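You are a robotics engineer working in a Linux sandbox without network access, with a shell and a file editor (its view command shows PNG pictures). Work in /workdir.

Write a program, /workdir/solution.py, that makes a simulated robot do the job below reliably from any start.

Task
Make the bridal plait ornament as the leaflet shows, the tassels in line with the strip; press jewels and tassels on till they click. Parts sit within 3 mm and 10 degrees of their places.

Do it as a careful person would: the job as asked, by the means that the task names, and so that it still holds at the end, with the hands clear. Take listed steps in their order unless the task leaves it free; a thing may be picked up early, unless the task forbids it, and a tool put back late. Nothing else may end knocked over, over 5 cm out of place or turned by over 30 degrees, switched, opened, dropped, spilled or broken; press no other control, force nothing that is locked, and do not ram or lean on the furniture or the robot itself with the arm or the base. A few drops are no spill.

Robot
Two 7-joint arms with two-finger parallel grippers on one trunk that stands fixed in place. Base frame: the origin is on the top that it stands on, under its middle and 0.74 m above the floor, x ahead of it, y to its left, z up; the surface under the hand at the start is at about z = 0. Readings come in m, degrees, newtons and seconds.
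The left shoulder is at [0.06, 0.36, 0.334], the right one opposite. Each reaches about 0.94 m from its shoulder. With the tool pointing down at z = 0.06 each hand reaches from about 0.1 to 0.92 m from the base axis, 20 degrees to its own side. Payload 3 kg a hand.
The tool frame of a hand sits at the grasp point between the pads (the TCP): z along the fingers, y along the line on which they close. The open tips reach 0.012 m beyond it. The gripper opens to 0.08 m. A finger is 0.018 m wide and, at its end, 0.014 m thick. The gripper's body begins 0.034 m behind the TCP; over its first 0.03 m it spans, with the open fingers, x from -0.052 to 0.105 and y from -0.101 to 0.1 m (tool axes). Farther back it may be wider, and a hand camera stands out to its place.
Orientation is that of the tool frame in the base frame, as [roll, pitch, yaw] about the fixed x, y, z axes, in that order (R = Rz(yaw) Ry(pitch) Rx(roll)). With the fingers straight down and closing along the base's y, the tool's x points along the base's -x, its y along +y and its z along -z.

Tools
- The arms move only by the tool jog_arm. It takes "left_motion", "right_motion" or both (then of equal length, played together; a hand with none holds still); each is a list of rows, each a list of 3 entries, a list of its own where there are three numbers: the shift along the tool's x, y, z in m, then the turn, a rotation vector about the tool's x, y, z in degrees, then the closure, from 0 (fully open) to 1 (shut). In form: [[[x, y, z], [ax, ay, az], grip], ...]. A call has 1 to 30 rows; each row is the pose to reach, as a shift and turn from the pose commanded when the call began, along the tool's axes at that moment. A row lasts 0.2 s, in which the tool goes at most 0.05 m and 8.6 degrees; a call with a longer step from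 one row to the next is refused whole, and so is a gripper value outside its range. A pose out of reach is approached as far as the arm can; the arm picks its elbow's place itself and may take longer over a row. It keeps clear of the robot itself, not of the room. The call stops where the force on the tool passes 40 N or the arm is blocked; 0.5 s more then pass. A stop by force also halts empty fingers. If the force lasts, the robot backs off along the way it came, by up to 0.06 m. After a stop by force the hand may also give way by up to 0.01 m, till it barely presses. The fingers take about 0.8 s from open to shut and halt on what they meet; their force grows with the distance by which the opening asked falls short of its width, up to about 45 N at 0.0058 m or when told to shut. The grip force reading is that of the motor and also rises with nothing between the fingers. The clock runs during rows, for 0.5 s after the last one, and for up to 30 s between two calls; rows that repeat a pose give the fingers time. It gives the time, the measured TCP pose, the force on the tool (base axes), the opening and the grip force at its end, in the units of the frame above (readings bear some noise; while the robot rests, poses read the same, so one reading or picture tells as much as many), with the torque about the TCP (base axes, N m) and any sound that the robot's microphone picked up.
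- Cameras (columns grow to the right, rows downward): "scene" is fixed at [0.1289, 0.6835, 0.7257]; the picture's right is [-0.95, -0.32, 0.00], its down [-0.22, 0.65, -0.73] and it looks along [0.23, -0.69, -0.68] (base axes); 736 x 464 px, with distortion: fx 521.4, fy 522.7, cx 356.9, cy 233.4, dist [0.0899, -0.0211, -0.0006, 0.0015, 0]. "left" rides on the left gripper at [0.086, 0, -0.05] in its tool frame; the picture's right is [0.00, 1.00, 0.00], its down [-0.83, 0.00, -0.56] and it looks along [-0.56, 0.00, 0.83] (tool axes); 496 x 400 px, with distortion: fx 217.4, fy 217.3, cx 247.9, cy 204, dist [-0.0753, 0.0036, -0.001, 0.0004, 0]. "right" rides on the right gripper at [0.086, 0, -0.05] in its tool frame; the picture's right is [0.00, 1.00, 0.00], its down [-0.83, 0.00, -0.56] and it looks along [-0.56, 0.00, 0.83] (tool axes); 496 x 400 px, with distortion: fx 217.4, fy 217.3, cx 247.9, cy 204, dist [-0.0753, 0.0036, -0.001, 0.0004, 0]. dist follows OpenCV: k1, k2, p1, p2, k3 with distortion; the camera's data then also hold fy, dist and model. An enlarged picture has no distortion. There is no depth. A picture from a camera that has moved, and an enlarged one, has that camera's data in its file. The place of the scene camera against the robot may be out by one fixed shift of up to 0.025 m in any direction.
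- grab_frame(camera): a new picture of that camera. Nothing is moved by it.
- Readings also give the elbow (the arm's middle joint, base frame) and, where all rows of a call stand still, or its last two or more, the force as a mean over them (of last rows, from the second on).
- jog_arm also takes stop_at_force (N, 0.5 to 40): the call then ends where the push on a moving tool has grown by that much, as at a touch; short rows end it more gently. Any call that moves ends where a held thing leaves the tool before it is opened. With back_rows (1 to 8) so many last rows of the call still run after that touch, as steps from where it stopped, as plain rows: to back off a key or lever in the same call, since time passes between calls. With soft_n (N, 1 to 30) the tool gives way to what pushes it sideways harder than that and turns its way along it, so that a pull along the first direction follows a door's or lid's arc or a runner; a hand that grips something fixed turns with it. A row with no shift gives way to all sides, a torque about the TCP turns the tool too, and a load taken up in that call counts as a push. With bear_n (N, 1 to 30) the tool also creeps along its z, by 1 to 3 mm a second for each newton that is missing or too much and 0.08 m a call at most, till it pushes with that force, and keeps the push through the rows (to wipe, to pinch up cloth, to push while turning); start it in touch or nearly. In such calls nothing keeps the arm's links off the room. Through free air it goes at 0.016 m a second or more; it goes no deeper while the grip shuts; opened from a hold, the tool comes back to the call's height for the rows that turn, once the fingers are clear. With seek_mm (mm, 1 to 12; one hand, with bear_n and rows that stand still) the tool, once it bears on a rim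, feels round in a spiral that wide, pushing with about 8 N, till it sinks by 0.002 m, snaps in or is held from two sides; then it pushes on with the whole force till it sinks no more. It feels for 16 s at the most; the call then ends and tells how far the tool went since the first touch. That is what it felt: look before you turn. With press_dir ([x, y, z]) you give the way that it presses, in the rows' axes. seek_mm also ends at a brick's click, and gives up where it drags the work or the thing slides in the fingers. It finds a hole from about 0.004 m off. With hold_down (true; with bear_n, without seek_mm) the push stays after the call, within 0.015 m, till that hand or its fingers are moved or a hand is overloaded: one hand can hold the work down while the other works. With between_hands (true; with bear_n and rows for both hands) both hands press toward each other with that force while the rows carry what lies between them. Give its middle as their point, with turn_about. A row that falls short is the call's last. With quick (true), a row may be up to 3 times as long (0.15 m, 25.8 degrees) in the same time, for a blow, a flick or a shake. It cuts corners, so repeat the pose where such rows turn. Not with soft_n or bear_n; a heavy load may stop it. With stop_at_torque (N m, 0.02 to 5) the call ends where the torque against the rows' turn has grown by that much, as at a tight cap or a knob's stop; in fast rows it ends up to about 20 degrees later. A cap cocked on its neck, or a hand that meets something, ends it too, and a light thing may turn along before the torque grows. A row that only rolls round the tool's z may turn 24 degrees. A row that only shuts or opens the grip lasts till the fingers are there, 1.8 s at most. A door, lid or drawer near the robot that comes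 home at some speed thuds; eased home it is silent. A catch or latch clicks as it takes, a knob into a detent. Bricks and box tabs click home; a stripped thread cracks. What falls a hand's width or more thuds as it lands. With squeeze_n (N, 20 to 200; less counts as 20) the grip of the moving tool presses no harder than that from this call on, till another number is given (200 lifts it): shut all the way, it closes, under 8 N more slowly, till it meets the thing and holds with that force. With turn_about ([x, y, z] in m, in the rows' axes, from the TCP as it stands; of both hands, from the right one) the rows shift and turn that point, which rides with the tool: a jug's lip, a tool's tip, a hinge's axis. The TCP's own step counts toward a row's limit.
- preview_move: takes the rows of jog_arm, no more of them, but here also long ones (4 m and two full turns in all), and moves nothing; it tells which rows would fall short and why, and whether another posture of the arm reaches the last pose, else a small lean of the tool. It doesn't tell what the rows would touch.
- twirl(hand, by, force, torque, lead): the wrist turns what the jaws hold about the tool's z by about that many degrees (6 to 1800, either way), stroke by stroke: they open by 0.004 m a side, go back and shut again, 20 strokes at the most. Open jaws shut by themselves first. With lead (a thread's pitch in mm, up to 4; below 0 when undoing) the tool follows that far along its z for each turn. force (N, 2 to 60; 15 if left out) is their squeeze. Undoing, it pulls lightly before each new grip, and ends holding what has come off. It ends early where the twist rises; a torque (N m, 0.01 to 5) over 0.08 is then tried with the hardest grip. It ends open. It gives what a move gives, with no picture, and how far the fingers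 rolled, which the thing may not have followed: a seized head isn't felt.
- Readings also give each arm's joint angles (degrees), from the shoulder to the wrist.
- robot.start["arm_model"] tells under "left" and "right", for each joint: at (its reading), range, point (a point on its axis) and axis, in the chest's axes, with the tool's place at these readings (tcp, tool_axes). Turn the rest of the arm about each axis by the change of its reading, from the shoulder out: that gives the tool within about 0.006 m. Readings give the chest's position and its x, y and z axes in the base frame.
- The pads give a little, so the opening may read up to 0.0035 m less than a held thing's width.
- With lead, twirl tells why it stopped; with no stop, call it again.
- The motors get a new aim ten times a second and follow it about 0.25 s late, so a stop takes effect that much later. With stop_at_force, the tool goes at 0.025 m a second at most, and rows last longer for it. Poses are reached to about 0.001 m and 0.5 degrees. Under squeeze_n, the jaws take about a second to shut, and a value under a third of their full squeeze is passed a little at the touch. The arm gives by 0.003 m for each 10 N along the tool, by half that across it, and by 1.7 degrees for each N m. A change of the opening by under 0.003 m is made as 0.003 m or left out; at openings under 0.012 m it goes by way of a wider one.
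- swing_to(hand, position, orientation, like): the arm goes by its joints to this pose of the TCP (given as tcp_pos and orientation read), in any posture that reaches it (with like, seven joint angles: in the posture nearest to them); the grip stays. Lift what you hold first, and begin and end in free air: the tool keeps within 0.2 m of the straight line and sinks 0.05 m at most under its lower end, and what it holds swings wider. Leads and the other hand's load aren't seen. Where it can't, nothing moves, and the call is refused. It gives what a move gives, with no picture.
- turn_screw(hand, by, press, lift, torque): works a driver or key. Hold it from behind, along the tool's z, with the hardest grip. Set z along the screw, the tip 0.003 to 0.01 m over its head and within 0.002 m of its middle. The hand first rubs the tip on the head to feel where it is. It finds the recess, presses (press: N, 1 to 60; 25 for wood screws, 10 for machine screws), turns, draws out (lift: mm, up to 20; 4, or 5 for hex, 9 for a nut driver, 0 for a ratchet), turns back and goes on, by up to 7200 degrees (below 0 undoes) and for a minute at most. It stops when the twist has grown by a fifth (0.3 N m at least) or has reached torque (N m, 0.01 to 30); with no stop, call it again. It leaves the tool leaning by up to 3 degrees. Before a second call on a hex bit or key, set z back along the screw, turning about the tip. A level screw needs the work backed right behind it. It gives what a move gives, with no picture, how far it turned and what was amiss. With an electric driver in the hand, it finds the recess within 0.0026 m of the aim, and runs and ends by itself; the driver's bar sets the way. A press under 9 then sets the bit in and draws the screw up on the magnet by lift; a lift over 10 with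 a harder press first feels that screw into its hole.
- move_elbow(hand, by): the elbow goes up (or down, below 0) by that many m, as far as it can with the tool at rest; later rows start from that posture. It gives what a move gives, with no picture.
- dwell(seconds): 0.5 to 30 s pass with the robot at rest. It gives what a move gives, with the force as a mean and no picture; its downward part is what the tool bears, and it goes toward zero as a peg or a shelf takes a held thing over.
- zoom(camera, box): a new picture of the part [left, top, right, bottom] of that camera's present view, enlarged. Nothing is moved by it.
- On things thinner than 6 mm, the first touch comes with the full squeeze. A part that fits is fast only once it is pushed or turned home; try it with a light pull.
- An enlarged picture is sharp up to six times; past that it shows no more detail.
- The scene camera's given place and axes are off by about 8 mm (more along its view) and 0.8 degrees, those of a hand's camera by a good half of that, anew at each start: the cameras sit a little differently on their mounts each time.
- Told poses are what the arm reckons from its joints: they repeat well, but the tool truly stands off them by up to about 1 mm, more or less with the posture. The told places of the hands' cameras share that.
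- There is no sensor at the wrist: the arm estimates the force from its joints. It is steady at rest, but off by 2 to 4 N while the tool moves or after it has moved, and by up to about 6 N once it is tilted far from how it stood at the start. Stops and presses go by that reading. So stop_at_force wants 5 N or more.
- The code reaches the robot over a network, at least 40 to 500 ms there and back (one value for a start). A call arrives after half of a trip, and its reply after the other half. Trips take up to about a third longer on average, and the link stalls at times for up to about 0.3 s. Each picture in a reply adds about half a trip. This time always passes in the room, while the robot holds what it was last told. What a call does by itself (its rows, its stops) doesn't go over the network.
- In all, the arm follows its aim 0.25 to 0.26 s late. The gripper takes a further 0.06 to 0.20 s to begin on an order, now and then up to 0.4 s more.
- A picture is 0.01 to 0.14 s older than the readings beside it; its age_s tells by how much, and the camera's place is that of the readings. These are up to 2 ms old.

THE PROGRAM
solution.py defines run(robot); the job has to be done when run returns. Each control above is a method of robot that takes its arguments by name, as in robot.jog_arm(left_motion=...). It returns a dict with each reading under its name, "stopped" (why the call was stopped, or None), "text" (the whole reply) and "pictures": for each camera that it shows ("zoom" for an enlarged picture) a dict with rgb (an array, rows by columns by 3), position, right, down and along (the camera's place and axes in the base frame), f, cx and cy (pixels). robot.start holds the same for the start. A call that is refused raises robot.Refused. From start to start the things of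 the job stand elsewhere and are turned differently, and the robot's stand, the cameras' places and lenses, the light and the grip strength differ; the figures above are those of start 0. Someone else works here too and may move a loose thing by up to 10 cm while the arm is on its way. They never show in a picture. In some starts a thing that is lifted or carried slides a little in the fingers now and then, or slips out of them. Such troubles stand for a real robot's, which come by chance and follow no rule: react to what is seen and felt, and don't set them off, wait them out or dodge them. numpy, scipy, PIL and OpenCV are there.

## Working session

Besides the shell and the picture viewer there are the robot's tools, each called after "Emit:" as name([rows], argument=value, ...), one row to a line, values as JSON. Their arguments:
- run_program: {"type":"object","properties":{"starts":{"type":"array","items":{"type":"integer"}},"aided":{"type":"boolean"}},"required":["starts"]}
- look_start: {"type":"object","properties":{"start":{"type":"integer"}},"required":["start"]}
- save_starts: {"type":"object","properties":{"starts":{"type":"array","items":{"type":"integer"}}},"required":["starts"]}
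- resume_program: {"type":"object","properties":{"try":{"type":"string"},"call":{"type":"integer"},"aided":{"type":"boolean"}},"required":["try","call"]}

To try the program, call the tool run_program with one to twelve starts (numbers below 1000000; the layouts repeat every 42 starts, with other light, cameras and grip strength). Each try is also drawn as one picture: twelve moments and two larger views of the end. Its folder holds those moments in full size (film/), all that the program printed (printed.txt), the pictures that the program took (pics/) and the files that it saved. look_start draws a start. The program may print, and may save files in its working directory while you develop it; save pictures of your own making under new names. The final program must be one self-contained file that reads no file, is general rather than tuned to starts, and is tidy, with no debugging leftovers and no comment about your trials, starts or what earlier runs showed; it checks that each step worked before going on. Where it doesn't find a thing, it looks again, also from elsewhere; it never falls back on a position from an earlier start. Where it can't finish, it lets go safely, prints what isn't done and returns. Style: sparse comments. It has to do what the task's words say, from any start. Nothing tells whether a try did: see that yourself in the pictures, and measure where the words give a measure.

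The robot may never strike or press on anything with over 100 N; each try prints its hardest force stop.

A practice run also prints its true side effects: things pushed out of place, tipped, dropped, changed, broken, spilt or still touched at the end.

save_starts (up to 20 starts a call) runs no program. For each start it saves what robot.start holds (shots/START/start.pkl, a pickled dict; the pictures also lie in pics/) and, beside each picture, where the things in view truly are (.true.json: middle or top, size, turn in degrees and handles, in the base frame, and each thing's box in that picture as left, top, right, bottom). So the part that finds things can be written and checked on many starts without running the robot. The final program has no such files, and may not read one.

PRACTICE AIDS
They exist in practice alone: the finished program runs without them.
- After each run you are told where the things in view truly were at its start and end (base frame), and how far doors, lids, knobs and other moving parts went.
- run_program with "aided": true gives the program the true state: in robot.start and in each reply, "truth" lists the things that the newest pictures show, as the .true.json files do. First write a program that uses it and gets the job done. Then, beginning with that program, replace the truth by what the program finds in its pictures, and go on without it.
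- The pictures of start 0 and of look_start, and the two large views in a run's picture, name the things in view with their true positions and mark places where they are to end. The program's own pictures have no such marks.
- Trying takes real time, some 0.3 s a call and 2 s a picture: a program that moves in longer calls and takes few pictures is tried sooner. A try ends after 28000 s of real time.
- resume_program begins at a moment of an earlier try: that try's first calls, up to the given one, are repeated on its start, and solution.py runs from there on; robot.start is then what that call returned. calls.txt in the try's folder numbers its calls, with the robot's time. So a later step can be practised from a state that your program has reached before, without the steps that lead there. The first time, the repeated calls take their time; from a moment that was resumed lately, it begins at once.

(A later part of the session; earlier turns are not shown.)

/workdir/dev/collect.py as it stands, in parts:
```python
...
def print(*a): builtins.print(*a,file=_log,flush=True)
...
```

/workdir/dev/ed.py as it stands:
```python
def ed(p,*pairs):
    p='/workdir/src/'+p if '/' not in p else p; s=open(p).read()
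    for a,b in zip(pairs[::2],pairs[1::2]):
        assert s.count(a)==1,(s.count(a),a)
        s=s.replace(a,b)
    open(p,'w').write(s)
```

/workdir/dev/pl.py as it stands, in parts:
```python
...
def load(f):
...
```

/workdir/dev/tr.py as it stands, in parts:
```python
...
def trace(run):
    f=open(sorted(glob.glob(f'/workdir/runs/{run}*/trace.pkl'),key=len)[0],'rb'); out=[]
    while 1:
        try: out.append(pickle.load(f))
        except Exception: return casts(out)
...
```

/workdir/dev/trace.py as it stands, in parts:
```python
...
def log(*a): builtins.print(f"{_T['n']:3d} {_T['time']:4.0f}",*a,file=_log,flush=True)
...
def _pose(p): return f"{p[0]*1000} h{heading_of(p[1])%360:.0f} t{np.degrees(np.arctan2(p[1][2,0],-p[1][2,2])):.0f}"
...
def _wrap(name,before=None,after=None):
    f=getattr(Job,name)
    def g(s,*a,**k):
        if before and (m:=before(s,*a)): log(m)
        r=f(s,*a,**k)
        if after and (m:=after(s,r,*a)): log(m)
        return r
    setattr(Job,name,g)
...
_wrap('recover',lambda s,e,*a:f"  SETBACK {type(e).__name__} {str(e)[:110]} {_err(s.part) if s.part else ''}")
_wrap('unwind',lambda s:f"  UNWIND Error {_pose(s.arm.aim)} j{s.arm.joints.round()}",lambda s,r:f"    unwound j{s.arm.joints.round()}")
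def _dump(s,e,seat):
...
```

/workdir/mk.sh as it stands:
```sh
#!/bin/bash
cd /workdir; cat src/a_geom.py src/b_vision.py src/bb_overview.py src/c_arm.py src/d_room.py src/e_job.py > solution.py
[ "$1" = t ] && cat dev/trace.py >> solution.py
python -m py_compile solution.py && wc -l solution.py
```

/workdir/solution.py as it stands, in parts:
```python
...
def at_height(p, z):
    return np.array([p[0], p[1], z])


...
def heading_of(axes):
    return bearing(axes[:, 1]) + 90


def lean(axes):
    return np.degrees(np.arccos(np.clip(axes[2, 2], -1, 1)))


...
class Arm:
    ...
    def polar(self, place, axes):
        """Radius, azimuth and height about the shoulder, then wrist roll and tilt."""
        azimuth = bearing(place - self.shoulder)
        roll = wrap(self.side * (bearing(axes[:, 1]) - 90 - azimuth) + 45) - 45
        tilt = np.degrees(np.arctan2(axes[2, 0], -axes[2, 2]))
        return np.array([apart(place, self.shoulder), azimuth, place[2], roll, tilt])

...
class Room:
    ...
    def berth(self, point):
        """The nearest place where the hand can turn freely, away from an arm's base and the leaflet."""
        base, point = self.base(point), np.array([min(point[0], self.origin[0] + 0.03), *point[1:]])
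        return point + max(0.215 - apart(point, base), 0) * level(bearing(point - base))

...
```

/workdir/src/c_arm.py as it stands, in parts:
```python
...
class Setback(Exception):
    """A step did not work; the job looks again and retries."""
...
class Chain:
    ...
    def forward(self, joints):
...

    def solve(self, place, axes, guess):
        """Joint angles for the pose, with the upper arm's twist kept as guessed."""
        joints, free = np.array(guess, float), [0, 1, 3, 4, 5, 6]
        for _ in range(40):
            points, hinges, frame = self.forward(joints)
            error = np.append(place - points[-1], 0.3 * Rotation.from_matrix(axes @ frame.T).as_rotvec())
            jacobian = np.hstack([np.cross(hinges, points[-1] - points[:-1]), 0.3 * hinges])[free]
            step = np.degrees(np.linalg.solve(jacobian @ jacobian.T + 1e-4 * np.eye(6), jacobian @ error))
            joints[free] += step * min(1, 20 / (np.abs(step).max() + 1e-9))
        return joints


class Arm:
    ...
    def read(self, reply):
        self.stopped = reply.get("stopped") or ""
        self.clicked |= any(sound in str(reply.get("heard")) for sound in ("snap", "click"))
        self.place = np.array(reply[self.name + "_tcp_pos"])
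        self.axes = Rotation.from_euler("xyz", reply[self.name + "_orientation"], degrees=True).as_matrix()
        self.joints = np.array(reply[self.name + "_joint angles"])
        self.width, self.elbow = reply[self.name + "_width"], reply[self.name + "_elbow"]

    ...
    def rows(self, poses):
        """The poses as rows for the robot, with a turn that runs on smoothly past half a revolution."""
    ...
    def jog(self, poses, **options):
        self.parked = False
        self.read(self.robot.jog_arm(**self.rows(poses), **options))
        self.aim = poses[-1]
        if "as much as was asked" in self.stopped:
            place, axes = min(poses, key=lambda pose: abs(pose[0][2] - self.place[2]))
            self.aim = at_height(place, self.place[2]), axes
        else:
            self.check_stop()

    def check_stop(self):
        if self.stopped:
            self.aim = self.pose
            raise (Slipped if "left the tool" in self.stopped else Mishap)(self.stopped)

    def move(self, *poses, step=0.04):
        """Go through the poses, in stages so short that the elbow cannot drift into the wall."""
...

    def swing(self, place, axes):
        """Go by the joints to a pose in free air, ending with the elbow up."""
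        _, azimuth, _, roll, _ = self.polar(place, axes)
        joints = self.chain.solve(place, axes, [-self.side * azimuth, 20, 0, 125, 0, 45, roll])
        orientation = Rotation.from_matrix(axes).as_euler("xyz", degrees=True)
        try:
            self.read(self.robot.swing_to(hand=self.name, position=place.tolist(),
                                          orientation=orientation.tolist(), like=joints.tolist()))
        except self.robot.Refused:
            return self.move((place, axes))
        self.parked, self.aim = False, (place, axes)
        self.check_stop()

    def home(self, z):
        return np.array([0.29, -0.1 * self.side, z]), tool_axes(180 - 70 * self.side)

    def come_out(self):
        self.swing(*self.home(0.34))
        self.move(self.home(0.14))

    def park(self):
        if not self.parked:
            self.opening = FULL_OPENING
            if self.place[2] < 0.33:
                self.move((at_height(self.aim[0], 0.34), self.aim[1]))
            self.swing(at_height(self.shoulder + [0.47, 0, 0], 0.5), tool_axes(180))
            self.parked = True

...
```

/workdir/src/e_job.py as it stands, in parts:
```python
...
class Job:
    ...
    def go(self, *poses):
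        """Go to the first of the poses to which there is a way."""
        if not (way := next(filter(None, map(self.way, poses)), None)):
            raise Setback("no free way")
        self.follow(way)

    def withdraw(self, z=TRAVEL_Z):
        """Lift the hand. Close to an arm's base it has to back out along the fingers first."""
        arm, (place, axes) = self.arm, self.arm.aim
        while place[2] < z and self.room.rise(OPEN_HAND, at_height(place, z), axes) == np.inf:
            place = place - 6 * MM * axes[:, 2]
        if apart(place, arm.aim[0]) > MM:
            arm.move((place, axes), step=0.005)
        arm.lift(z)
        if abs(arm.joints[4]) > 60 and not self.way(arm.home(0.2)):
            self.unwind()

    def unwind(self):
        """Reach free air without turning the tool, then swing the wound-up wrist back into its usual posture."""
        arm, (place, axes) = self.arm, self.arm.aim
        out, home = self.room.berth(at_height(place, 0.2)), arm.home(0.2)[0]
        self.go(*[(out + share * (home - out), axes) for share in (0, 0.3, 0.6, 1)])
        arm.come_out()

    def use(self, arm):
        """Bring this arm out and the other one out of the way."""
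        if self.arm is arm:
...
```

```bash
cd /workdir && python - <<'E'
exec(open('dev/ed.py').read())
ed('src/c_arm.py',
'''    def solve(self, place, axes, guess):
        """Joint angles for the pose, with the upper arm's twist kept as guessed."""
        joints, free = np.array(guess, float), [0, 1, 3, 4, 5, 6]
        for _ in range(40):
            points, hinges, frame = self.forward(joints)
            error = np.append(place - points[-1], 0.3 * Rotation.from_matrix(axes @ frame.T).as_rotvec())
            jacobian = np.hstack([np.cross(hinges, points[-1] - points[:-1]), 0.3 * hinges])[free]
            step = np.degrees(np.linalg.solve(jacobian @ jacobian.T + 1e-4 * np.eye(6), jacobian @ error))
''',
'''    def solve(self, place, axes, guess, free, lever=0.3):
        """Joint angles for the pose, moving only the free joints. A turn counts like a shift at the lever's end."""
        joints = np.array(guess, float)
        for _ in range(40):
            points, hinges, frame = self.forward(joints)
            error = np.append(place - points[-1], lever * Rotation.from_matrix(axes @ frame.T).as_rotvec())
            jacobian = np.hstack([np.cross(hinges, points[-1] - points[:-1]), lever * hinges])[free]
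            step = np.degrees(np.linalg.solve(jacobian @ jacobian.T + 1e-4 * np.eye(len(free)), jacobian @ error))
''',
'''[-self.side * azimuth, 20, 0, 125, 0, 45, roll])''','''[-self.side * azimuth, 20, 0, 125, 0, 45, roll], [0, 1, 3, 4, 5, 6])''',
'''    def park(self):''',
'''    def unwind(self):
        """Reach free air with a stiff wrist, then swing the wound-up wrist back into its usual posture."""
        top = at_height(self.place, max(self.place[2], 0.2))
        line = [*np.linspace(self.place, top, 10), *np.linspace(top, (top + self.home(top[2])[0]) / 2, 12)]
        postures = [self.chain.solve(point, self.axes, self.joints, [0, 1, 3], lever=0) for point in line]
        self.jog([(point, self.chain.forward(joints)[2]) for point, joints in zip(line, postures)])
        self.come_out()

    def park(self):''',
'''        self.read(self.robot.jog_arm(**self.rows(poses), **options))
''',
'''        try:
            self.read(self.robot.jog_arm(**self.rows(poses), **options))
        except self.robot.Refused as refusal:
            raise Setback(str(refusal)) from refusal
''')
ed('src/e_job.py',
'''            self.unwind()

    def unwind(self):
        """Reach free air without turning the tool, then swing the wound-up wrist back into its usual posture."""
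        arm, (place, axes) = self.arm, self.arm.aim
        out, home = self.room.berth(at_height(place, 0.2)), arm.home(0.2)[0]
        self.go(*[(out + share * (home - out), axes) for share in (0, 0.3, 0.6, 1)])
        arm.come_out()
''','''            arm.unwind()
''')
s=open('dev/trace.py').read()
i=s.index("_wrap('unwind'"); j=s.index('\n',i)
s=s[:i]+'''_u=Arm.unwind
def _unwind(s):
    log(f"  UNWIND Error {_pose(s.aim)} j{s.joints.round()}"); _u(s); log(f"    unwound j{s.joints.round()}")
Arm.unwind=_unwind'''+s[j:]
open('dev/trace.py','w').write(s)
E
awk 'length>120 {print FILENAME": "FNR}' src/*.py
./mk.sh t && cat >> solution.py <<'E'
_w=Job.withdraw
def _withdraw(s,*a):
    _w(s,*a)
    if abs(s.arm.joints[4])>60: s.arm.unwind()
Job.withdraw=_withdraw
_c=Arm.come_out
def _come(s): log('    come out from',s.place*1000,s.aim[0]*1000,s.joints.round()); _c(s)
Arm.come_out=_come
E
python -m py_compile solution.py; python - <<'E'
import pickle,numpy as np
s=pickle.load(open('/workdir/shots/0/start.pkl','rb')); print(s['arm_model']['right']['range'])
E
```

```text
1775 solution.py
[[-164.0, 164.0], [-99.0, 99.0], [-164.0, 164.0], [6.0, 174.0], [-164.0, 164.0], [-33.0, 179.0], [-209.0, 119.0]]
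```

Emit:
run_program(starts=[2053,2050,2057,2047], aided=true)

```text
start 2053: the program ran to its end; ended at 809 s after 619 calls; force stops 0; side effects: none; picture: runs/057_start2053/film.png
truly, at the start (base frame, m): large bud wreath middle [0.448, -0.013, 0.028], turned -90.0 degrees; large bud wreath middle [0.448, 0.242, 0.028], turned -59.0 degrees; medium bud wreath middle [0.448, -0.183, 0.028], turned -28.0 degrees; medium bud wreath middle [0.448, 0.157, 0.028], turned 3.0 degrees; small bud wreath middle [0.448, -0.098, 0.028], turned 34.0 degrees; small bud wreath middle [0.448, 0.072, 0.028], turned 65.0 degrees; jewel middle [0.243, -0.294, 0.019], turned 139.0 degrees; jewel middle [0.276, -0.185, 0.019], turned 136.0 degrees; jewel middle [0.383, -0.329, 0.019], turned 164.0 degrees; jewel middle [0.19, -0.073, 0.007], turned -131.0 degrees; jewel middle [0.261, 0.046, 0.019], turned 46.0 degrees; jewel middle [0.181, -0.167, 0.007], turned 6.0 degrees; tassel middle [0.186, 0.273, 0.01], turned 77.0 degrees; tassel middle [0.161, 0.189, 0.01], turned 175.0 degrees; tassel middle [0.263, -0.106, 0.022], turned 73.0 degrees; plait ornament leaflet middle [0.609, -0.057, 0.133], turned -93.0 degrees
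truly, at the end (base frame, m): large bud wreath middle [0.352, -0.244, 0.025], turned -151.0 degrees; large bud wreath middle [0.352, -0.18, 0.025], turned -102.0 degrees; medium bud wreath middle [0.353, -0.121, 0.025], turned 46.0 degrees; medium bud wreath middle [0.353, -0.065, 0.025], turned -13.0 degrees; small bud wreath middle [0.354, -0.016, 0.025], turned 78.0 degrees; small bud wreath middle [0.354, 0.031, 0.025], turned 109.0 degrees; jewel middle [0.353, -0.121, 0.038], turned 169.0 degrees; jewel middle [0.353, -0.066, 0.038], turned 151.0 degrees; jewel middle [0.352, -0.244, 0.038], turned 164.0 degrees; jewel middle [0.353, 0.031, 0.038], turned -101.0 degrees; jewel middle [0.353, -0.015, 0.038], turned 61.0 degrees; jewel middle [0.353, -0.18, 0.038], turned 59.0 degrees; tassel middle [0.379, 0.1, 0.031], turned -89.0 degrees; tassel middle [0.353, 0.13, 0.031], turned -89.0 degrees; tassel middle [0.328, 0.1, 0.031], turned -91.0 degrees
The ornament is complete.

start 2050: the program ran to its end; ended at 1042 s after 575 calls; force stops 0; side effects: none; picture: runs/057_start2050/film.png
truly, at the start (base frame, m): large bud wreath middle [0.448, -0.013, 0.028], turned -90.0 degrees; large bud wreath middle [0.448, 0.242, 0.028], turned -59.0 degrees; medium bud wreath middle [0.448, -0.183, 0.028], turned -28.0 degrees; medium bud wreath middle [0.448, 0.157, 0.028], turned 3.0 degrees; small bud wreath middle [0.448, -0.098, 0.028], turned 34.0 degrees; small bud wreath middle [0.448, 0.072, 0.028], turned 65.0 degrees; jewel middle [0.317, 0.142, 0.019], turned 162.0 degrees; jewel middle [0.257, -0.311, 0.019], turned -92.0 degrees; jewel middle [0.173, -0.282, 0.007], turned -159.0 degrees; jewel middle [0.246, 0.027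, 0.019], turned 98.0 degrees; jewel middle [0.203, -0.13, 0.01], turned -97.0 degrees; jewel middle [0.176, -0.065, 0.007], turned 90.0 degrees; tassel middle [0.19, 0.22, 0.01], turned 70.0 degrees; tassel middle [0.206, 0.11, 0.01], turned -80.0 degrees; tassel middle [0.174, 0.054, 0.01], turned -100.0 degrees; plait ornament leaflet middle [0.615, -0.023, 0.133], turned -88.0 degrees
truly, at the end (base frame, m): large bud wreath middle [0.352, -0.246, 0.025], turned -149.0 degrees; large bud wreath middle [0.352, -0.183, 0.025], turned -102.0 degrees; medium bud wreath middle [0.351, -0.123, 0.025], turned 2.0 degrees; medium bud wreath middle [0.35, -0.068, 0.025], turned 47.0 degrees; small bud wreath middle [0.35, -0.017, 0.025], turned 63.0 degrees; small bud wreath middle [0.35, 0.029, 0.025], turned 109.0 degrees; jewel middle [0.351, -0.017, 0.038], turned 147.0 degrees; jewel middle [0.351, -0.182, 0.038], turned -76.0 degrees; jewel middle [0.351, -0.123, 0.038], turned -134.0 degrees; jewel middle [0.35, 0.029, 0.038], turned 113.0 degrees; jewel middle [0.352, -0.246, 0.038], turned 131.0 degrees; jewel middle [0.351, -0.068, 0.038], turned 105.0 degrees; tassel middle [0.376, 0.099, 0.031], turned -89.0 degrees; tassel middle [0.35, 0.128, 0.031], turned -90.0 degrees; tassel middle [0.324, 0.098, 0.031], turned -91.0 degrees
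The ornament is complete.

start 2057: the program ran to its end; ended at 766 s after 556 calls; force stops 0; side effects: none; picture: runs/057_start2057/film.png
truly, at the start (base frame, m): large bud wreath middle [0.448, -0.013, 0.028], turned -90.0 degrees; large bud wreath middle [0.448, 0.242, 0.028], turned -59.0 degrees; medium bud wreath middle [0.448, -0.183, 0.028], turned -28.0 degrees; medium bud wreath middle [0.448, 0.157, 0.028], turned 3.0 degrees; small bud wreath middle [0.448, -0.098, 0.028], turned 34.0 degrees; small bud wreath middle [0.448, 0.072, 0.028], turned 65.0 degrees; jewel middle [0.287, 0.055, 0.019], turned 124.0 degrees; jewel middle [0.171, 0.078, 0.007], turned 163.0 degrees; jewel middle [0.18, -0.274, 0.007], turned -123.0 degrees; jewel middle [0.188, -0.236, 0.007], turned -144.0 degrees; jewel middle [0.205, -0.103, 0.007], turned -139.0 degrees; jewel middle [0.187, 0.016, 0.007], turned -82.0 degrees; tassel middle [0.283, 0.246, 0.022], turned -90.0 degrees; tassel middle [0.183, 0.148, 0.01], turned 133.0 degrees; tassel middle [0.18, 0.25, 0.01], turned 53.0 degrees; plait ornament leaflet middle [0.611, -0.038, 0.133], turned -87.0 degrees
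truly, at the end (base frame, m): large bud wreath middle [0.353, -0.248, 0.025], turned -149.0 degrees; large bud wreath middle [0.352, -0.185, 0.025], turned -103.0 degrees; medium bud wreath middle [0.352, -0.125, 0.025], turned 18.0 degrees; medium bud wreath middle [0.352, -0.07, 0.025], turned -12.0 degrees; small bud wreath middle [0.352, -0.019, 0.025], turned 80.0 degrees; small bud wreath middle [0.351, 0.027, 0.025], turned 110.0 degrees; jewel middle [0.352, -0.019, 0.038], turned 139.0 degrees; jewel middle [0.352, -0.07, 0.038], turned 133.0 degrees; jewel middle [0.352, -0.125, 0.038], turned -93.0 degrees; jewel middle [0.353, -0.184, 0.038], turned 135.0 degrees; jewel middle [0.353, -0.248, 0.038], turned -61.0 degrees; jewel middle [0.352, 0.027, 0.038], turned -67.0 degrees; tassel middle [0.351, 0.126, 0.031], turned -89.0 degrees; tassel middle [0.326, 0.096, 0.031], turned -90.0 degrees; tassel middle [0.377, 0.096, 0.031], turned -89.0 degrees
The ornament is complete.

start 2047: the program ran to its end; ended at 768 s after 582 calls; force stops 0; side effects: none; picture: runs/057_start2047/film.png
truly, at the start (base frame, m): large bud wreath middle [0.448, -0.013, 0.028], turned -90.0 degrees; large bud wreath middle [0.448, 0.242, 0.028], turned -59.0 degrees; medium bud wreath middle [0.448, -0.183, 0.028], turned -28.0 degrees; medium bud wreath middle [0.448, 0.157, 0.028], turned 3.0 degrees; small bud wreath middle [0.448, -0.098, 0.028], turned 34.0 degrees; small bud wreath middle [0.448, 0.072, 0.028], turned 65.0 degrees; jewel middle [0.436, -0.292, 0.019], turned 53.0 degrees; jewel middle [0.189, 0.159, 0.007], turned -21.0 degrees; jewel middle [0.248, -0.255, 0.019], turned 126.0 degrees; jewel middle [0.204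, -0.022, 0.007], turned -1.0 degrees; jewel middle [0.187, -0.158, 0.007], turned 59.0 degrees; jewel middle [0.3, -0.406, 0.007], turned 45.0 degrees; tassel middle [0.336, 0.246, 0.022], turned -153.0 degrees; tassel middle [0.291, 0.172, 0.022], turned 25.0 degrees; tassel middle [0.199, 0.268, 0.01], turned 112.0 degrees; plait ornament leaflet middle [0.614, -0.009, 0.133], turned -92.0 degrees
truly, at the end (base frame, m): large bud wreath middle [0.352, -0.245, 0.025], turned -137.0 degrees; large bud wreath middle [0.352, -0.18, 0.025], turned -92.0 degrees; medium bud wreath middle [0.351, -0.122, 0.025], turned 1.0 degrees; medium bud wreath middle [0.351, -0.067, 0.025], turned -26.0 degrees; small bud wreath middle [0.351, -0.016, 0.025], turned 80.0 degrees; small bud wreath middle [0.351, 0.03, 0.025], turned 32.0 degrees; jewel middle [0.352, -0.245, 0.038], turned 39.0 degrees; jewel middle [0.351, -0.066, 0.038], turned 31.0 degrees; jewel middle [0.351, -0.121, 0.038], turned 141.0 degrees; jewel middle [0.351, 0.03, 0.038], turned 74.0 degrees; jewel middle [0.351, -0.016, 0.038], turned 90.0 degrees; jewel middle [0.351, -0.181, 0.038], turned -26.0 degrees; tassel middle [0.324, 0.1, 0.031], turned -88.0 degrees; tassel middle [0.351, 0.13, 0.031], turned -90.0 degrees; tassel middle [0.376, 0.1, 0.031], turned -89.0 degrees
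The ornament is complete.
```

```bash
cd /workdir && for s in 2053 2050 2057 2047; do echo == $s; grep -n -A4 UNWIND runs/057_start$s/log.txt | head -24 | cut -c1-220; done; python dev/sum.py 057 400
```

```text
== 2053
104:363  435   UNWIND Error [ 262.5 -262.1   82. ] h300 t52 j[  46.   39.   26.  113. -146.   27.  -40.]
105-364  440     come out from [ 275.7 -180.8  200.1] [ 276.1 -180.9  200. ] [  42.   12.   26.  132. -146.   27.  -40.]
106-366  446     unwound j[ 62.  12.   2. 135.  -1.  33.  -6.]
107-371  451   loc l None [ 265.3 -266.8   24.1] lean 90 yaw 30 | true-est [ 0.1 -0.  -1.1] tilt 90 yaw 30.0
108-374  455   loc l None [ 265.9 -267.1   23.4] lean 90 yaw 30 | true-est [-0.5  0.4 -0.4] tilt 90 yaw 30.0
== 2050
138:463  825   UNWIND Error [333.3 196.1  82. ] h30 t52 j[  87.   34.  -21.  118. -115.   23.  -28.]
139-464  831     come out from [311.2 148.1 200.3] [311.3 148.1 200. ] [  86.   10.  -22.  134. -115.   24.  -28.]
140-466  838     unwound j[ 65.  12.  -1. 135.   0.  33.  -7.]
141-471  844   loc r None [373.2 188.4  18.6] lean 70 yaw 120 | true-est [ 0.3 -0.2  0.1] tilt 72 yaw -59.0
142-474  848   loc r None [373.3 188.5  18.4] lean 70 yaw 121 | true-est [ 0.4 -0.  -0.1] tilt 72 yaw -59.0
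== 2057
104:374  477   UNWIND Error [ 189.2 -230.8   72. ] h77 t-33 j[  62.   34.   22.  118.   92.    2. -118.]
105-375  484     come out from [ 239.2 -165.2  200.6] [ 239.6 -165.3  200. ] [ 12.  19.  67. 141.  54. -10. -88.]
106-377  489     unwound j[ 62.  12.   2. 135.  -1.  33.  -6.]
107-377  489     width 19.0 held [2.2 0.  9.4] pitch 152.6 yaw 77 j[ 62.  12.   2. 135.  -1.  33.  -6.]
108-380  495     release [ 280.  -116.4   28.9] h90 t52 j[ 70.  54.   2.  85. -16.  92. -12.]
== 2047
85:327  386   UNWIND Error [192.2 154.5  72. ] h301 t-33 j[  58.   25.   18.  132.   85.   16. -129.]
86-328  391     come out from [241.1 127.  200. ] [241.  127.1 200. ] [  54.    3.   19.  142.   85.   16. -129.]
87-330  397     unwound j[ 61.  12.   2. 135.  -1.  33.  -6.]
88-330  397     width 19.5 held [1.  0.  9.3] pitch 151.4 yaw -66 j[ 61.  12.   2. 135.  -1.  33.  -6.]
89-333  403     release [283.1 107.1  29.7] h210 t52 j[55. 50.  2. 91. 20. 88. 17.]
--
180:549  722   UNWIND Error [282.1 270.9  82. ] h240 t-33 j[ 90.  41. -11. 111.  65.  -6. -43.]
181-550  723     stop the arm was blocked (arm near the other arm); the commanded  [282.5 270.9  99.8] [0.9, 0.4, 0.6]
182-550  723   SETBACK Mishap stopped in row 4 (left hand): the arm was blocked (arm near the other arm); the commanded pose is now the meas | true-est [-71.2  18.6 -13.1] tilt 1 yaw 112.0
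183-556  726 stock tN(270,249)1.00
184-563  738   loc r None [284.4 273.7  12. ] lean 0 yaw -119 | true-est [ 0.1  0.3 -0.6] tilt 1 yaw 61.0
##### 057_start2047 582  768 END 10 real 678 cpu 59 MB 520 []
  orange wreath 5 | 205:Lost the wreath is not where it was
  green jewel 3 | 321:relay(w20 t-33>52); 327  386   UNWIND Error [192.2 154.5  72. ] h301 t-33 j[  58.   25.   18.  132.   85.   16. -129.]; 343:relay(w20 t0>52)
  green jewel 5 | 410:relay(w20 t-33>52); 425:relay(w20 t-15>52)
  tassel 3 | 538:relay(w13.5 t-33>-33); 549  722   UNWIND Error [282.1 270.9  82. ] h240 t-33 j[ 90.  41. -11. 111.  65.  -6. -43.]; 550:Mishap stopped in row 4 (left hand): the arm was blocked (arm near the
##### 057_start2050 575 1042 END 24 real 810 cpu 48 MB 519 []
  red jewel 4 | 343:relay(w20 t-25>-25)
  red jewel 6 | 404:relay(w20 t-15>52)
  tassel 1 | 452:LOC[-1.2, -0.1, -0.2] 97/72; 453:relay(w68.5 t-25>52); 463  825   UNWIND Error [333.3 196.1  82. ] h30 t52 j[  87.   34.  -21.  118. -115.   23.  -28.]; 474:relay(w68.5 t-25>42)
  tassel 3 | 536:relay(w20 t0>0)
##### 057_start2053 619  809 END 18 real 724 cpu 66 MB 519 []
  green jewel 5 | 352:relay(w20 t-33>52); 363  435   UNWIND Error [ 262.5 -262.1   82. ] h300 t52 j[  46.   39.   26.  113. -146.   27.  -40.]; 375:relay(w20 t30>-33)
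  tassel 1 | 440:relay(w20 t0>0); 463:Slipped stopped in row 6 (right hand): the held thing left the tool; t; fits=2
  tassel 2 | 498:relay(w13.5 t15>15)
  tassel 3 | 543:relay(w68.5 t-15>-33); 561:relay(w68.5 t52>-25); 577:relay(w68.5 t0>-25)
##### 057_start2057 556  766 END 18 real 657 cpu 49 MB 520 []
  red jewel 4 | 333:Lost the jewel is not where it was
  green jewel 5 | 369:relay(w20 t-33>52); 374  477   UNWIND Error [ 189.2 -230.8   72. ] h77 t-33 j[  62.   34.   22.  118.   92.    2. -118.]; 388:relay(w20 t-15>52)
  tassel 2 | 471:relay(w13.5 t0>0)
  tassel 3 | 513:relay(w68.5 t-15>-15)
```

```bash
cd /workdir && python - <<'E'
exec(open('dev/ed.py').read())
ed('src/c_arm.py',
'''        top = at_height(self.place, max(self.place[2], 0.2))
        line = [*np.linspace(self.place, top, 10), *np.linspace(top, (top + self.home(top[2])[0]) / 2, 12)]
''','''        line = np.linspace(self.place, at_height((self.place + self.home(0)[0]) / 2, 0.2), 16)
''')
E
./mk.sh && python - <<'E'
import pickle,numpy as np
s=pickle.load(open('/workdir/shots/0/start.pkl','rb'))
m={k:{a:np.array(b).tolist() for a,b in v.items()} for k,v in s['arm_model'].items() if k in('left','right')}
open('/workdir/solution.py','a').write(f'''
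def run(robot):
    st=dict(robot.start); print(list(st))
    st.setdefault('arm_model',{m!r}); st['pictures']={{'left':{{}},'right':{{}}}}
    class R:
        start=st; Refused=robot.Refused
        def __getattr__(s,k): return getattr(robot,k)
    a=max((Arm(R(),n) for n in ('left','right')),key=lambda a:abs(a.joints[4])); a.opening=a.width-0.005 if a.width<0.075 else 0.08
    print(a.name,a.place,a.joints,a.width)
    c=a.come_out
    def co(): print('mid',a.place,a.aim[0],a.joints); c()
    a.come_out=co
    a.unwind(); print(a.place,a.joints,a.width)
''')
E
sed -n 464,470p runs/056_start2050/calls.txt | cut -c1-150; grep -n "^38[0-9] " runs/054_start2057/log.txt | head -5 | cut -c1-200;  sed -n 381,386p runs/054_start2057/calls.txt | cut -c1-150; sed -n 547,552p runs/057_start2047/calls.txt | cut -c1-150
```

```text
1702 solution.py
464 804.7 s jog_arm
465 807.1 s jog_arm
466 809.2 s jog_arm
467 811.6 s jog_arm
468 812.1 s preview_move
469 812.6 s preview_move
470 813.1 s preview_move
101:383  491     width 19.4 held [-1.3 -0.   3.3] pitch 153.3 yaw 102 j[  89.   37.   -5.  108.  139.   -4. -128.]
102:384  491     preview row 2, 3, 4, 5 (row 2: joint 5, 6 at its end (1 is at the shoulder); short by 0.032 m and 26.0 degrees; another posture of the arm reaches the
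103:385  491     preview row 3, 4, 5, 6, 7 (row 3: joint 5, 6 at its end (1 is at the shoulder); short by 0.021 m and 23.0 degrees; another posture of the arm reaches 
104:386  491     preview row 3, 4, 5, 6, 7, 8, 9 (row 3: joint 5, 6 at its end (1 is at the shoulder); short by 0.037 m and 9.0 degrees; another posture of the arm rea
105:387  491     preview row 3, 4, 5, 6, 7, 8 (row 3: joint 5, 6 at its end (1 is at the shoulder); short by 0.037 m and 9.0 degrees; another posture of the arm reache
381 487.3 s jog_arm
382 488.9 s jog_arm
383 491.2 s jog_arm
384 491.7 s preview_move
385 491.8 s preview_move
386 492.0 s preview_move
547 719.7 s jog_arm
548 721.7 s jog_arm
549 721.9 s preview_move
550 723.3 s jog_arm
551 723.4 s preview_move
552 726.5 s jog_arm
```

Emit:
resume_program(try="056_start2050", call=467, aided=true)

```text
start 2050: the program crashed; ended at 817 s after 3 calls; force stops 0; side effects: jade tassel2 is still touched; picture: runs/058_start2050/film.png
truly, at the start (base frame, m): large bud wreath middle [0.448, -0.013, 0.028], turned -90.0 degrees; large bud wreath middle [0.448, 0.242, 0.028], turned -59.0 degrees; medium bud wreath middle [0.448, -0.183, 0.028], turned -28.0 degrees; medium bud wreath middle [0.448, 0.157, 0.028], turned 3.0 degrees; small bud wreath middle [0.448, -0.098, 0.028], turned 34.0 degrees; small bud wreath middle [0.448, 0.072, 0.028], turned 65.0 degrees; jewel middle [0.317, 0.142, 0.019], turned 162.0 degrees; jewel middle [0.257, -0.311, 0.019], turned -92.0 degrees; jewel middle [0.173, -0.282, 0.007], turned -159.0 degrees; jewel middle [0.246, 0.027, 0.019], turned 98.0 degrees; jewel middle [0.203, -0.13, 0.01], turned -97.0 degrees; jewel middle [0.176, -0.065, 0.007], turned 90.0 degrees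; tassel middle [0.19, 0.22, 0.01], turned 70.0 degrees; tassel middle [0.206, 0.11, 0.01], turned -80.0 degrees; tassel middle [0.174, 0.054, 0.01], turned -100.0 degrees; plait ornament leaflet middle [0.615, -0.023, 0.133], turned -88.0 degrees
truly, at the end (base frame, m): large bud wreath middle [0.354, -0.247, 0.025], turned -149.0 degrees; large bud wreath middle [0.353, -0.183, 0.025], turned -103.0 degrees; medium bud wreath middle [0.353, -0.123, 0.025], turned 18.0 degrees; medium bud wreath middle [0.352, -0.068, 0.025], turned -26.0 degrees; small bud wreath middle [0.352, -0.018, 0.025], turned 80.0 degrees; small bud wreath middle [0.351, 0.028, 0.025], turned 111.0 degrees; jewel middle [0.352, -0.017, 0.038], turned 147.0 degrees; jewel middle [0.353, -0.182, 0.038], turned -76.0 degrees; jewel middle [0.353, -0.123, 0.038], turned -134.0 degrees; jewel middle [0.352, 0.029, 0.038], turned 113.0 degrees; jewel middle [0.352, -0.068, 0.038], turned 105.0 degrees; tassel middle [0.19, 0.22, 0.01], turned 70.0 degrees; tassel middle [0.249, 0.107, 0.189], turned -87.0 degrees; tassel middle [0.174, 0.054, 0.01], turned -100.0 degrees; plait board middle [0.353, -0.028, 0.013], turned -90.0 degrees; plait strip middle [0.352, -0.087, 0.025], turned -90.0 degrees
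ures', 'arm_model']
right [0.2032 0.1095 0.0722] [ 96.3  38.7  -8.7 110.5 142.2 -32.5 -67.6] 0.0677
mid [0.2465 0.1043 0.1995] [0.2466  0.10475 0.2    ] [ 92.2  18.7 -10.9 117.8 143.3 -32.  -68.3]
Traceback (most recent call last):
  File "solution.py", line 808, in swing
    self.read(self.robot.swing_to(hand=self.name, position=place.tolist(),
              ~~~~~~~~~~~~~~~~~~~^^^^^^^^^^^^^^^^^^^^^^^^^^^^^^^^^^^^^^^^^
Refused: it found no way there; nothing moved

During handling of the above exception, another exception occurred:

Traceback (most recent call last):
  File "solution.py", line 713, in jog
    self.read(self.robot.jog_arm(**self.rows(poses), **options))
              ~~~~~~~~~~~~~~~~~~^^^^^^^^^^^^^^^^^^^^^^^^^^^^^^^
Refused: row 1 steps farther than a row can; nothing moved

The above exception was the direct cause of the following exception:

Traceback (most recent call last):
  File "solution.py", line 1715, in run
    a.unwind(); print(a.place,a.joints,a.width)
    ~~~~~~~~^^
  File "solution.py", line 827, in unwind
    self.come_out()
    ~~~~~~~~~~~~~^^
  File "solution.py", line 1713, in co
    def co(): print('mid',a.place,a.aim[0],a.joints); c()
                                                      ~^^
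  File "solution.py", line 819, in come_out
    self.swing(*self.home(0.34))
    ~~~~~~~~~~^^^^^^^^^^^^^^^^^^
  File "solution.py", line 811, in swing
    return self.move((place, axes))
           ~~~~~~~~~^^^^^^^^^^^^^^^
  File "solution.py", line 733, in move
    self.jog(path[:rows])
    ~~~~~~~~^^^^^^^^^^^^^
  File "solution.py", line 715, in jog
    raise Setback(str(refusal)) from refusal
<run_path>.Setback: row 1 steps farther than a row can; nothing moved
```

Emit:
resume_program(try="054_start2057", call=383, aided=true)

```text
start 2057: the program ran to its end; ended at 504 s after 6 calls; force stops 0; side effects: jade jewel4 is still touched; picture: runs/059_start2057/film.png
truly, at the start (base frame, m): large bud wreath middle [0.448, -0.013, 0.028], turned -90.0 degrees; large bud wreath middle [0.448, 0.242, 0.028], turned -59.0 degrees; medium bud wreath middle [0.448, -0.183, 0.028], turned -28.0 degrees; medium bud wreath middle [0.448, 0.157, 0.028], turned 3.0 degrees; small bud wreath middle [0.448, -0.098, 0.028], turned 34.0 degrees; small bud wreath middle [0.448, 0.072, 0.028], turned 65.0 degrees; jewel middle [0.287, 0.055, 0.019], turned 124.0 degrees; jewel middle [0.171, 0.078, 0.007], turned 163.0 degrees; jewel middle [0.18, -0.274, 0.007], turned -123.0 degrees; jewel middle [0.188, -0.236, 0.007], turned -144.0 degrees; jewel middle [0.205, -0.103, 0.007], turned -139.0 degrees; jewel middle [0.187, 0.016, 0.007], turned -82.0 degrees; tassel middle [0.283, 0.246, 0.022], turned -90.0 degrees; tassel middle [0.183, 0.148, 0.01], turned 133.0 degrees; tassel middle [0.18, 0.25, 0.01], turned 53.0 degrees; plait ornament leaflet middle [0.611, -0.038, 0.133], turned -87.0 degrees
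truly, at the end (base frame, m): large bud wreath middle [0.353, -0.249, 0.025], turned -149.0 degrees; large bud wreath middle [0.353, -0.185, 0.025], turned -103.0 degrees; medium bud wreath middle [0.353, -0.125, 0.025], turned 1.0 degrees; medium bud wreath middle [0.353, -0.07, 0.025], turned -12.0 degrees; small bud wreath middle [0.353, -0.019, 0.025], turned 79.0 degrees; small bud wreath middle [0.353, 0.026, 0.025], turned 110.0 degrees; jewel middle [0.353, -0.02, 0.038], turned 139.0 degrees; jewel middle [0.353, 0.026, 0.038], turned 133.0 degrees; jewel middle [0.18, -0.274, 0.007], turned -123.0 degrees; jewel middle [0.353, -0.125, 0.038], turned -62.0 degrees; jewel middle [0.353, -0.07, 0.038], turned -142.0 degrees; plait strip middle [0.353, -0.09, 0.025], turned -90.0 degrees; plait board middle [0.353, -0.028, 0.013], turned -90.0 degrees; plait ornament leaflet middle [0.611, -0.038, 0.133], turned -87.0 degrees
['stopped', 'text', 'time_s', 'left_tcp_pos', 'left_orientation', 'left_wrist_force', 'left_moment', 'left_width', 'left_grip_force', 'left_joint angles', 'left_elbow', 'right_tcp_pos', 'right_orientation', 'right_wrist_force', 'right_moment', 'right_width', 'right_grip_force', 'right_joint angles', 'right_elbow', "left joints allow a turn about the tool's z of", 'chest position', 'chest axes', 'truth', 'pictures', 'arm_model']
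left [ 0.1875 -0.2312  0.0717] [  89.3   36.6   -4.7  107.7  138.6   -4.4 -128.5] 0.0194
mid [ 0.2374 -0.1647  0.1998] [ 0.23875 -0.1656   0.2    ] [  88.1   12.8   -9.3  125.1  137.    -3.9 -126.1]
[ 0.2888 -0.0993  0.1402] [ 88.3  13.5 -24.  134.8   9.3  33.1 -12.7] 0.0194
```

Emit:
resume_program(try="057_start2047", call=548, aided=true)

```text
start 2047: the program ran to its end; ended at 730 s after 3 calls; force stops 0; side effects: none; picture: runs/060_start2047/film.png
truly, at the start (base frame, m): large bud wreath middle [0.448, -0.013, 0.028], turned -90.0 degrees; large bud wreath middle [0.448, 0.242, 0.028], turned -59.0 degrees; medium bud wreath middle [0.448, -0.183, 0.028], turned -28.0 degrees; medium bud wreath middle [0.448, 0.157, 0.028], turned 3.0 degrees; small bud wreath middle [0.448, -0.098, 0.028], turned 34.0 degrees; small bud wreath middle [0.448, 0.072, 0.028], turned 65.0 degrees; jewel middle [0.436, -0.292, 0.019], turned 53.0 degrees; jewel middle [0.189, 0.159, 0.007], turned -21.0 degrees; jewel middle [0.248, -0.255, 0.019], turned 126.0 degrees; jewel middle [0.204, -0.022, 0.007], turned -1.0 degrees; jewel middle [0.187, -0.158, 0.007], turned 59.0 degrees; jewel middle [0.3, -0.406, 0.007], turned 45.0 degrees; tassel middle [0.336, 0.246, 0.022], turned -153.0 degrees; tassel middle [0.291, 0.172, 0.022], turned 25.0 degrees; tassel middle [0.199, 0.268, 0.01], turned 112.0 degrees; plait ornament leaflet middle [0.614, -0.009, 0.133], turned -92.0 degrees
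truly, at the end (base frame, m): large bud wreath middle [0.352, -0.245, 0.025], turned -137.0 degrees; large bud wreath middle [0.352, -0.18, 0.025], turned -92.0 degrees; medium bud wreath middle [0.351, -0.121, 0.025], turned 1.0 degrees; medium bud wreath middle [0.351, -0.066, 0.025], turned -26.0 degrees; small bud wreath middle [0.351, -0.016, 0.025], turned 80.0 degrees; small bud wreath middle [0.351, 0.03, 0.025], turned 32.0 degrees; jewel middle [0.352, -0.244, 0.038], turned 39.0 degrees; jewel middle [0.351, -0.066, 0.038], turned 31.0 degrees; jewel middle [0.351, 0.031, 0.038], turned 74.0 degrees; jewel middle [0.351, -0.015, 0.038], turned 90.0 degrees; tassel middle [0.324, 0.1, 0.031], turned -88.0 degrees; tassel middle [0.351, 0.13, 0.031], turned -90.0 degrees; tassel middle [0.271, 0.25, 0.022], turned 61.0 degrees; plait board middle [0.351, -0.028, 0.013], turned -90.0 degrees; plait strip middle [0.351, -0.085, 0.025], turned -90.0 degrees; plait ornament leaflet middle [0.614, -0.009, 0.133], turned -92.0 degrees
['stopped', 'text', 'time_s', 'left_tcp_pos', 'left_orientation', 'left_wrist_force', 'left_moment', 'left_width', 'left_grip_force', 'left_joint angles', 'left_elbow', 'right_tcp_pos', 'right_orientation', 'right_wrist_force', 'right_moment', 'right_width', 'right_grip_force', 'right_joint angles', 'right_elbow', "right joints allow a turn about the tool's z of", 'chest position', 'chest axes', 'truth', 'pictures', 'arm_model']
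right [0.2816 0.271  0.0828] [ 90.   41.2 -10.6 111.1  65.2  -6.2 -43. ] 0.0227
mid [0.2861 0.1856 0.1989] [0.2858 0.1855 0.2   ] [ 90.1  15.8 -12.7 132.2  66.7  -5.5 -43.9]
[0.2899 0.0996 0.1389] [ 60.9  12.6   2.4 134.6  -0.8  33.1  -6.3] 0.0177
```

```bash
cd /workdir && cp solution.py dev/unw_test.py && cat runs/059_start2057/calls.txt | tail -7; python - <<'E'
import pickle,numpy as np
from solution import *
np.set_printoptions(suppress=True,precision=0,linewidth=200)
s=pickle.load(open('/workdir/shots/0/start.pkl','rb'))
class R: start=s
for n,j in [('right',[92.2,18.7,-10.9,117.8,143.3,-32.,-68.3]),('left',[88.1,12.8,-9.3,125.1,137.,-3.9,-126.1]),('left',[42,12,26,132,-146,27,-40]),('right',[54,3,19,142,85,16,-129])]:
    a=Arm(R,n); place,axes=a.home(0.34); _, azimuth, _, roll, _ = a.polar(place, axes)
    g=a.chain.solve(place, axes, [-a.side * azimuth, 20, 0, 125, 0, 45, roll], [0, 1, 3, 4, 5, 6])
    print(n,g)
    for q in np.linspace(j,g,7):
        p,_,ax=a.chain.forward(q); print('  ',p[-1]*1000,'lean',round(180-lean(ax)),'heading',round(heading_of(ax)))
E
```

```text
382 488.9 s jog_arm
383 491.2 s jog_arm
384 495.2 s jog_arm
385 499.7 s jog_arm
386 501.0 s move_elbow
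387 502.8 s jog_arm
388 504.2 s move_elbow
right [ 63.  -6.   0. 124.   0.  62.  -7.]
   [246. 104. 199.] lean 28 heading 183
   [298. 176. 251.] lean 42 heading 200
   [307. 232. 306.] lean 50 heading 220
   [287. 255. 344.] lean 49 heading 237
   [262. 239. 355.] lean 40 heading 247
   [259. 184. 346.] lean 23 heading 251
   [290. 100. 340.] lean 0 heading 250
left [ 63.  -6.   0. 124.  -0.  62.  -7.]
   [ 237. -164.  200.] lean 40 heading 111
   [ 259. -211.  253.] lean 48 heading 104
   [ 256. -237.  299.] lean 51 heading 96
   [ 242. -238.  328.] lean 47 heading 90
   [ 235. -213.  337.] lean 36 heading 91
   [ 249. -165.  336.] lean 20 heading 99
   [ 290. -100.  340.] lean 0 heading 110
left [ 63.  -6.   0. 124.  -0.  62.  -7.]
   [ 280. -181.  202.] lean 60 heading -59
   [ 320. -183.  242.] lean 62 heading -34
   [ 354. -167.  276.] lean 59 heading -7
   [ 371. -141.  298.] lean 51 heading 25
   [ 366. -114.  311.] lean 38 heading 60
   [337. -98. 321.] lean 21 heading 89
   [ 290. -100.  340.] lean 0 heading 110
right [ 63.  -6.   0. 124.   0.  62.  -7.]
   [235. 127. 198.] lean 37 heading -62
   [230. 154. 230.] lean 38 heading -65
   [225. 165. 258.] lean 36 heading -67
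   [225. 164. 280.] lean 30 heading -73
   [235. 151. 299.] lean 22 heading -83
   [257. 129. 318.] lean 12 heading 265
   [290. 100. 340.] lean 0 heading 250
```

```bash
cd /workdir && python - <<'E'
exec(open('dev/ed.py').read())
s=open('src/c_arm.py').read()
i=s.index('    def swing(self'); j=s.index('    def home(self')
s=s[:i]+'''    def posture(self, place, axes):
        """The joint angles for the pose with the elbow up and the wrist unwound."""
        _, azimuth, _, roll, _ = self.polar(place, axes)
        return self.chain.solve(place, axes, [-self.side * azimuth, 20, 0, 125, 0, 45, roll], [0, 1, 3, 4, 5, 6])

    def swing(self, place, axes, joints=None):
        """Go by the joints to a pose in free air."""
        joints = self.posture(place, axes) if joints is None else joints
        orientation = Rotation.from_matrix(axes).as_euler("xyz", degrees=True)
        try:
            self.read(self.robot.swing_to(hand=self.name, position=place.tolist(),
                                          orientation=orientation.tolist(), like=joints.tolist()))
        except self.robot.Refused:
            return self.move((place, axes))
        self.parked, self.aim = False, (place, axes)
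        self.check_stop()

'''+s[j:]
i=s.index('    def unwind(self'); j=s.index('    def park(self')
s=s[:i]+'''    def unwind(self):
        """Reach free air with a stiff wrist, then bring the wound-up wrist back into its usual posture in stages."""
        def stance(place, joints):
            joints = self.chain.solve(place, self.axes, joints, [0, 1, 3], lever=0)
            return place, self.chain.forward(joints)[2], joints

        home, axes = self.home(0.2)
        self.jog([stance(place, self.joints)[:2] for place in np.linspace(self.place, home, 24)])
        for joints in np.linspace(self.joints, self.posture(home, axes), 5)[1:]:
            self.swing(*stance(home, joints))

'''+s[j:]
open('src/c_arm.py','w').write(s)
t=open('dev/unw_test.py').read(); t=t[t.rindex('\ndef run(robot):'):]
t=t.replace("        def __getattr__(s,k): return getattr(robot,k)","""        def __getattr__(s,k):
            def g(**kw):
                try: d=getattr(robot,k)(**kw)
                except robot.Refused as e: print('REFUSED',k,e); raise
                print(k,d[a.name+'_tcp_pos'],d[a.name+'_joint angles']); return d
            return g""").replace("; print(list(st))","")
open('dev/unw_tail.py','w').write(t)
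E
./mk.sh && cat dev/unw_tail.py >> solution.py
```

```text
1710 solution.py
```

Emit:
resume_program(try="056_start2050", call=467, aided=true)

```text
start 2050: the program ran to its end; ended at 826 s after 5 calls; force stops 0; side effects: jade tassel2 is still touched; picture: runs/061_start2050/film.png
truly, at the start (base frame, m): large bud wreath middle [0.448, -0.013, 0.028], turned -90.0 degrees; large bud wreath middle [0.448, 0.242, 0.028], turned -59.0 degrees; medium bud wreath middle [0.448, -0.183, 0.028], turned -28.0 degrees; medium bud wreath middle [0.448, 0.157, 0.028], turned 3.0 degrees; small bud wreath middle [0.448, -0.098, 0.028], turned 34.0 degrees; small bud wreath middle [0.448, 0.072, 0.028], turned 65.0 degrees; jewel middle [0.317, 0.142, 0.019], turned 162.0 degrees; jewel middle [0.257, -0.311, 0.019], turned -92.0 degrees; jewel middle [0.173, -0.282, 0.007], turned -159.0 degrees; jewel middle [0.246, 0.027, 0.019], turned 98.0 degrees; jewel middle [0.203, -0.13, 0.01], turned -97.0 degrees; jewel middle [0.176, -0.065, 0.007], turned 90.0 degrees; tassel middle [0.19, 0.22, 0.01], turned 70.0 degrees; tassel middle [0.206, 0.11, 0.01], turned -80.0 degrees; tassel middle [0.174, 0.054, 0.01], turned -100.0 degrees; plait ornament leaflet middle [0.615, -0.023, 0.133], turned -88.0 degrees
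truly, at the end (base frame, m): large bud wreath middle [0.353, -0.183, 0.025], turned -103.0 degrees; medium bud wreath middle [0.353, -0.123, 0.025], turned 18.0 degrees; medium bud wreath middle [0.352, -0.068, 0.025], turned -26.0 degrees; small bud wreath middle [0.352, -0.018, 0.025], turned 80.0 degrees; small bud wreath middle [0.351, 0.028, 0.025], turned 111.0 degrees; jewel middle [0.352, -0.017, 0.038], turned 147.0 degrees; jewel middle [0.353, -0.182, 0.038], turned -76.0 degrees; jewel middle [0.353, -0.123, 0.038], turned -134.0 degrees; jewel middle [0.352, 0.029, 0.038], turned 113.0 degrees; jewel middle [0.352, -0.068, 0.038], turned 105.0 degrees; tassel middle [0.19, 0.22, 0.01], turned 70.0 degrees; tassel middle [0.289, 0.098, 0.188], turned -20.0 degrees; tassel middle [0.174, 0.054, 0.01], turned -100.0 degrees; plait board middle [0.353, -0.028, 0.013], turned -90.0 degrees; plait strip middle [0.352, -0.087, 0.025], turned -90.0 degrees; plait ornament leaflet middle [0.615, -0.023, 0.133], turned -88.0 degrees
right [0.2032 0.1095 0.0722] [ 96.3  38.7  -8.7 110.5 142.2 -32.5 -67.6] 0.0677
jog_arm [0.2898, 0.0999, 0.1998] [87.7, 20.6, -11.8, 114.9, 144.5, -32.1, -69.4]
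swing_to [0.2902, 0.0995, 0.1995] [90.2, 10.5, -12.7, 133.0, 114.2, -13.4, -59.6]
swing_to [0.29, 0.1001, 0.1999] [83.4, 3.1, -12.3, 144.1, 73.4, 5.0, -38.9]
swing_to [0.29, 0.0997, 0.2001] [80.5, 1.9, -17.0, 142.5, 37.3, 23.2, -23.1]
swing_to [0.2896, 0.0999, 0.1994] [69.1, 5.3, -5.6, 133.5, 0.6, 41.2, -7.0]
[0.2896 0.0999 0.1994] [ 69.1   5.3  -5.6 133.5   0.6  41.2  -7. ] 0.068
```

Emit:
resume_program(try="054_start2057", call=383, aided=true)

```text
start 2057: the program ran to its end; ended at 504 s after 5 calls; force stops 0; side effects: jade jewel4 is still touched; picture: runs/062_start2057/film.png
truly, at the start (base frame, m): large bud wreath middle [0.448, -0.013, 0.028], turned -90.0 degrees; large bud wreath middle [0.448, 0.242, 0.028], turned -59.0 degrees; medium bud wreath middle [0.448, -0.183, 0.028], turned -28.0 degrees; medium bud wreath middle [0.448, 0.157, 0.028], turned 3.0 degrees; small bud wreath middle [0.448, -0.098, 0.028], turned 34.0 degrees; small bud wreath middle [0.448, 0.072, 0.028], turned 65.0 degrees; jewel middle [0.287, 0.055, 0.019], turned 124.0 degrees; jewel middle [0.171, 0.078, 0.007], turned 163.0 degrees; jewel middle [0.18, -0.274, 0.007], turned -123.0 degrees; jewel middle [0.188, -0.236, 0.007], turned -144.0 degrees; jewel middle [0.205, -0.103, 0.007], turned -139.0 degrees; jewel middle [0.187, 0.016, 0.007], turned -82.0 degrees; tassel middle [0.283, 0.246, 0.022], turned -90.0 degrees; tassel middle [0.183, 0.148, 0.01], turned 133.0 degrees; tassel middle [0.18, 0.25, 0.01], turned 53.0 degrees; plait ornament leaflet middle [0.611, -0.038, 0.133], turned -87.0 degrees
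truly, at the end (base frame, m): large bud wreath middle [0.353, -0.249, 0.025], turned -149.0 degrees; large bud wreath middle [0.353, -0.185, 0.025], turned -103.0 degrees; medium bud wreath middle [0.353, -0.125, 0.025], turned 1.0 degrees; medium bud wreath middle [0.353, -0.07, 0.025], turned -12.0 degrees; small bud wreath middle [0.353, -0.019, 0.025], turned 79.0 degrees; small bud wreath middle [0.353, 0.026, 0.025], turned 110.0 degrees; jewel middle [0.353, -0.02, 0.038], turned 139.0 degrees; jewel middle [0.353, 0.026, 0.038], turned 133.0 degrees; jewel middle [0.18, -0.274, 0.007], turned -123.0 degrees; jewel middle [0.289, -0.1, 0.19], turned -143.0 degrees; jewel middle [0.353, -0.125, 0.038], turned -62.0 degrees; jewel middle [0.353, -0.07, 0.038], turned -142.0 degrees; tassel middle [0.183, 0.148, 0.01], turned 133.0 degrees; plait strip middle [0.353, -0.09, 0.025], turned -90.0 degrees; plait board middle [0.353, -0.028, 0.013], turned -90.0 degrees; plait ornament leaflet middle [0.611, -0.038, 0.133], turned -87.0 degrees
left [ 0.1875 -0.2312  0.0717] [  89.3   36.6   -4.7  107.7  138.6   -4.4 -128.5] 0.0194
jog_arm [0.2874, -0.0992, 0.1999] [84.1, 7.4, -12.5, 132.0, 138.8, -4.0, -128.0]
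swing_to [0.2895, -0.0999, 0.1998] [74.3, 3.5, -4.1, 140.2, 105.4, 7.2, -99.0]
swing_to [0.2898, -0.1, 0.2005] [71.7, 1.7, -6.1, 143.3, 69.8, 18.0, -67.5]
swing_to [0.2898, -0.1005, 0.2003] [70.5, 2.8, -8.8, 139.7, 35.4, 30.3, -37.4]
swing_to [0.29, -0.1004, 0.1995] [65.1, 5.4, -1.7, 133.3, 0.7, 41.5, -7.4]
[ 0.29   -0.1004  0.1995] [ 65.1   5.4  -1.7 133.3   0.7  41.5  -7.4] 0.0194
```

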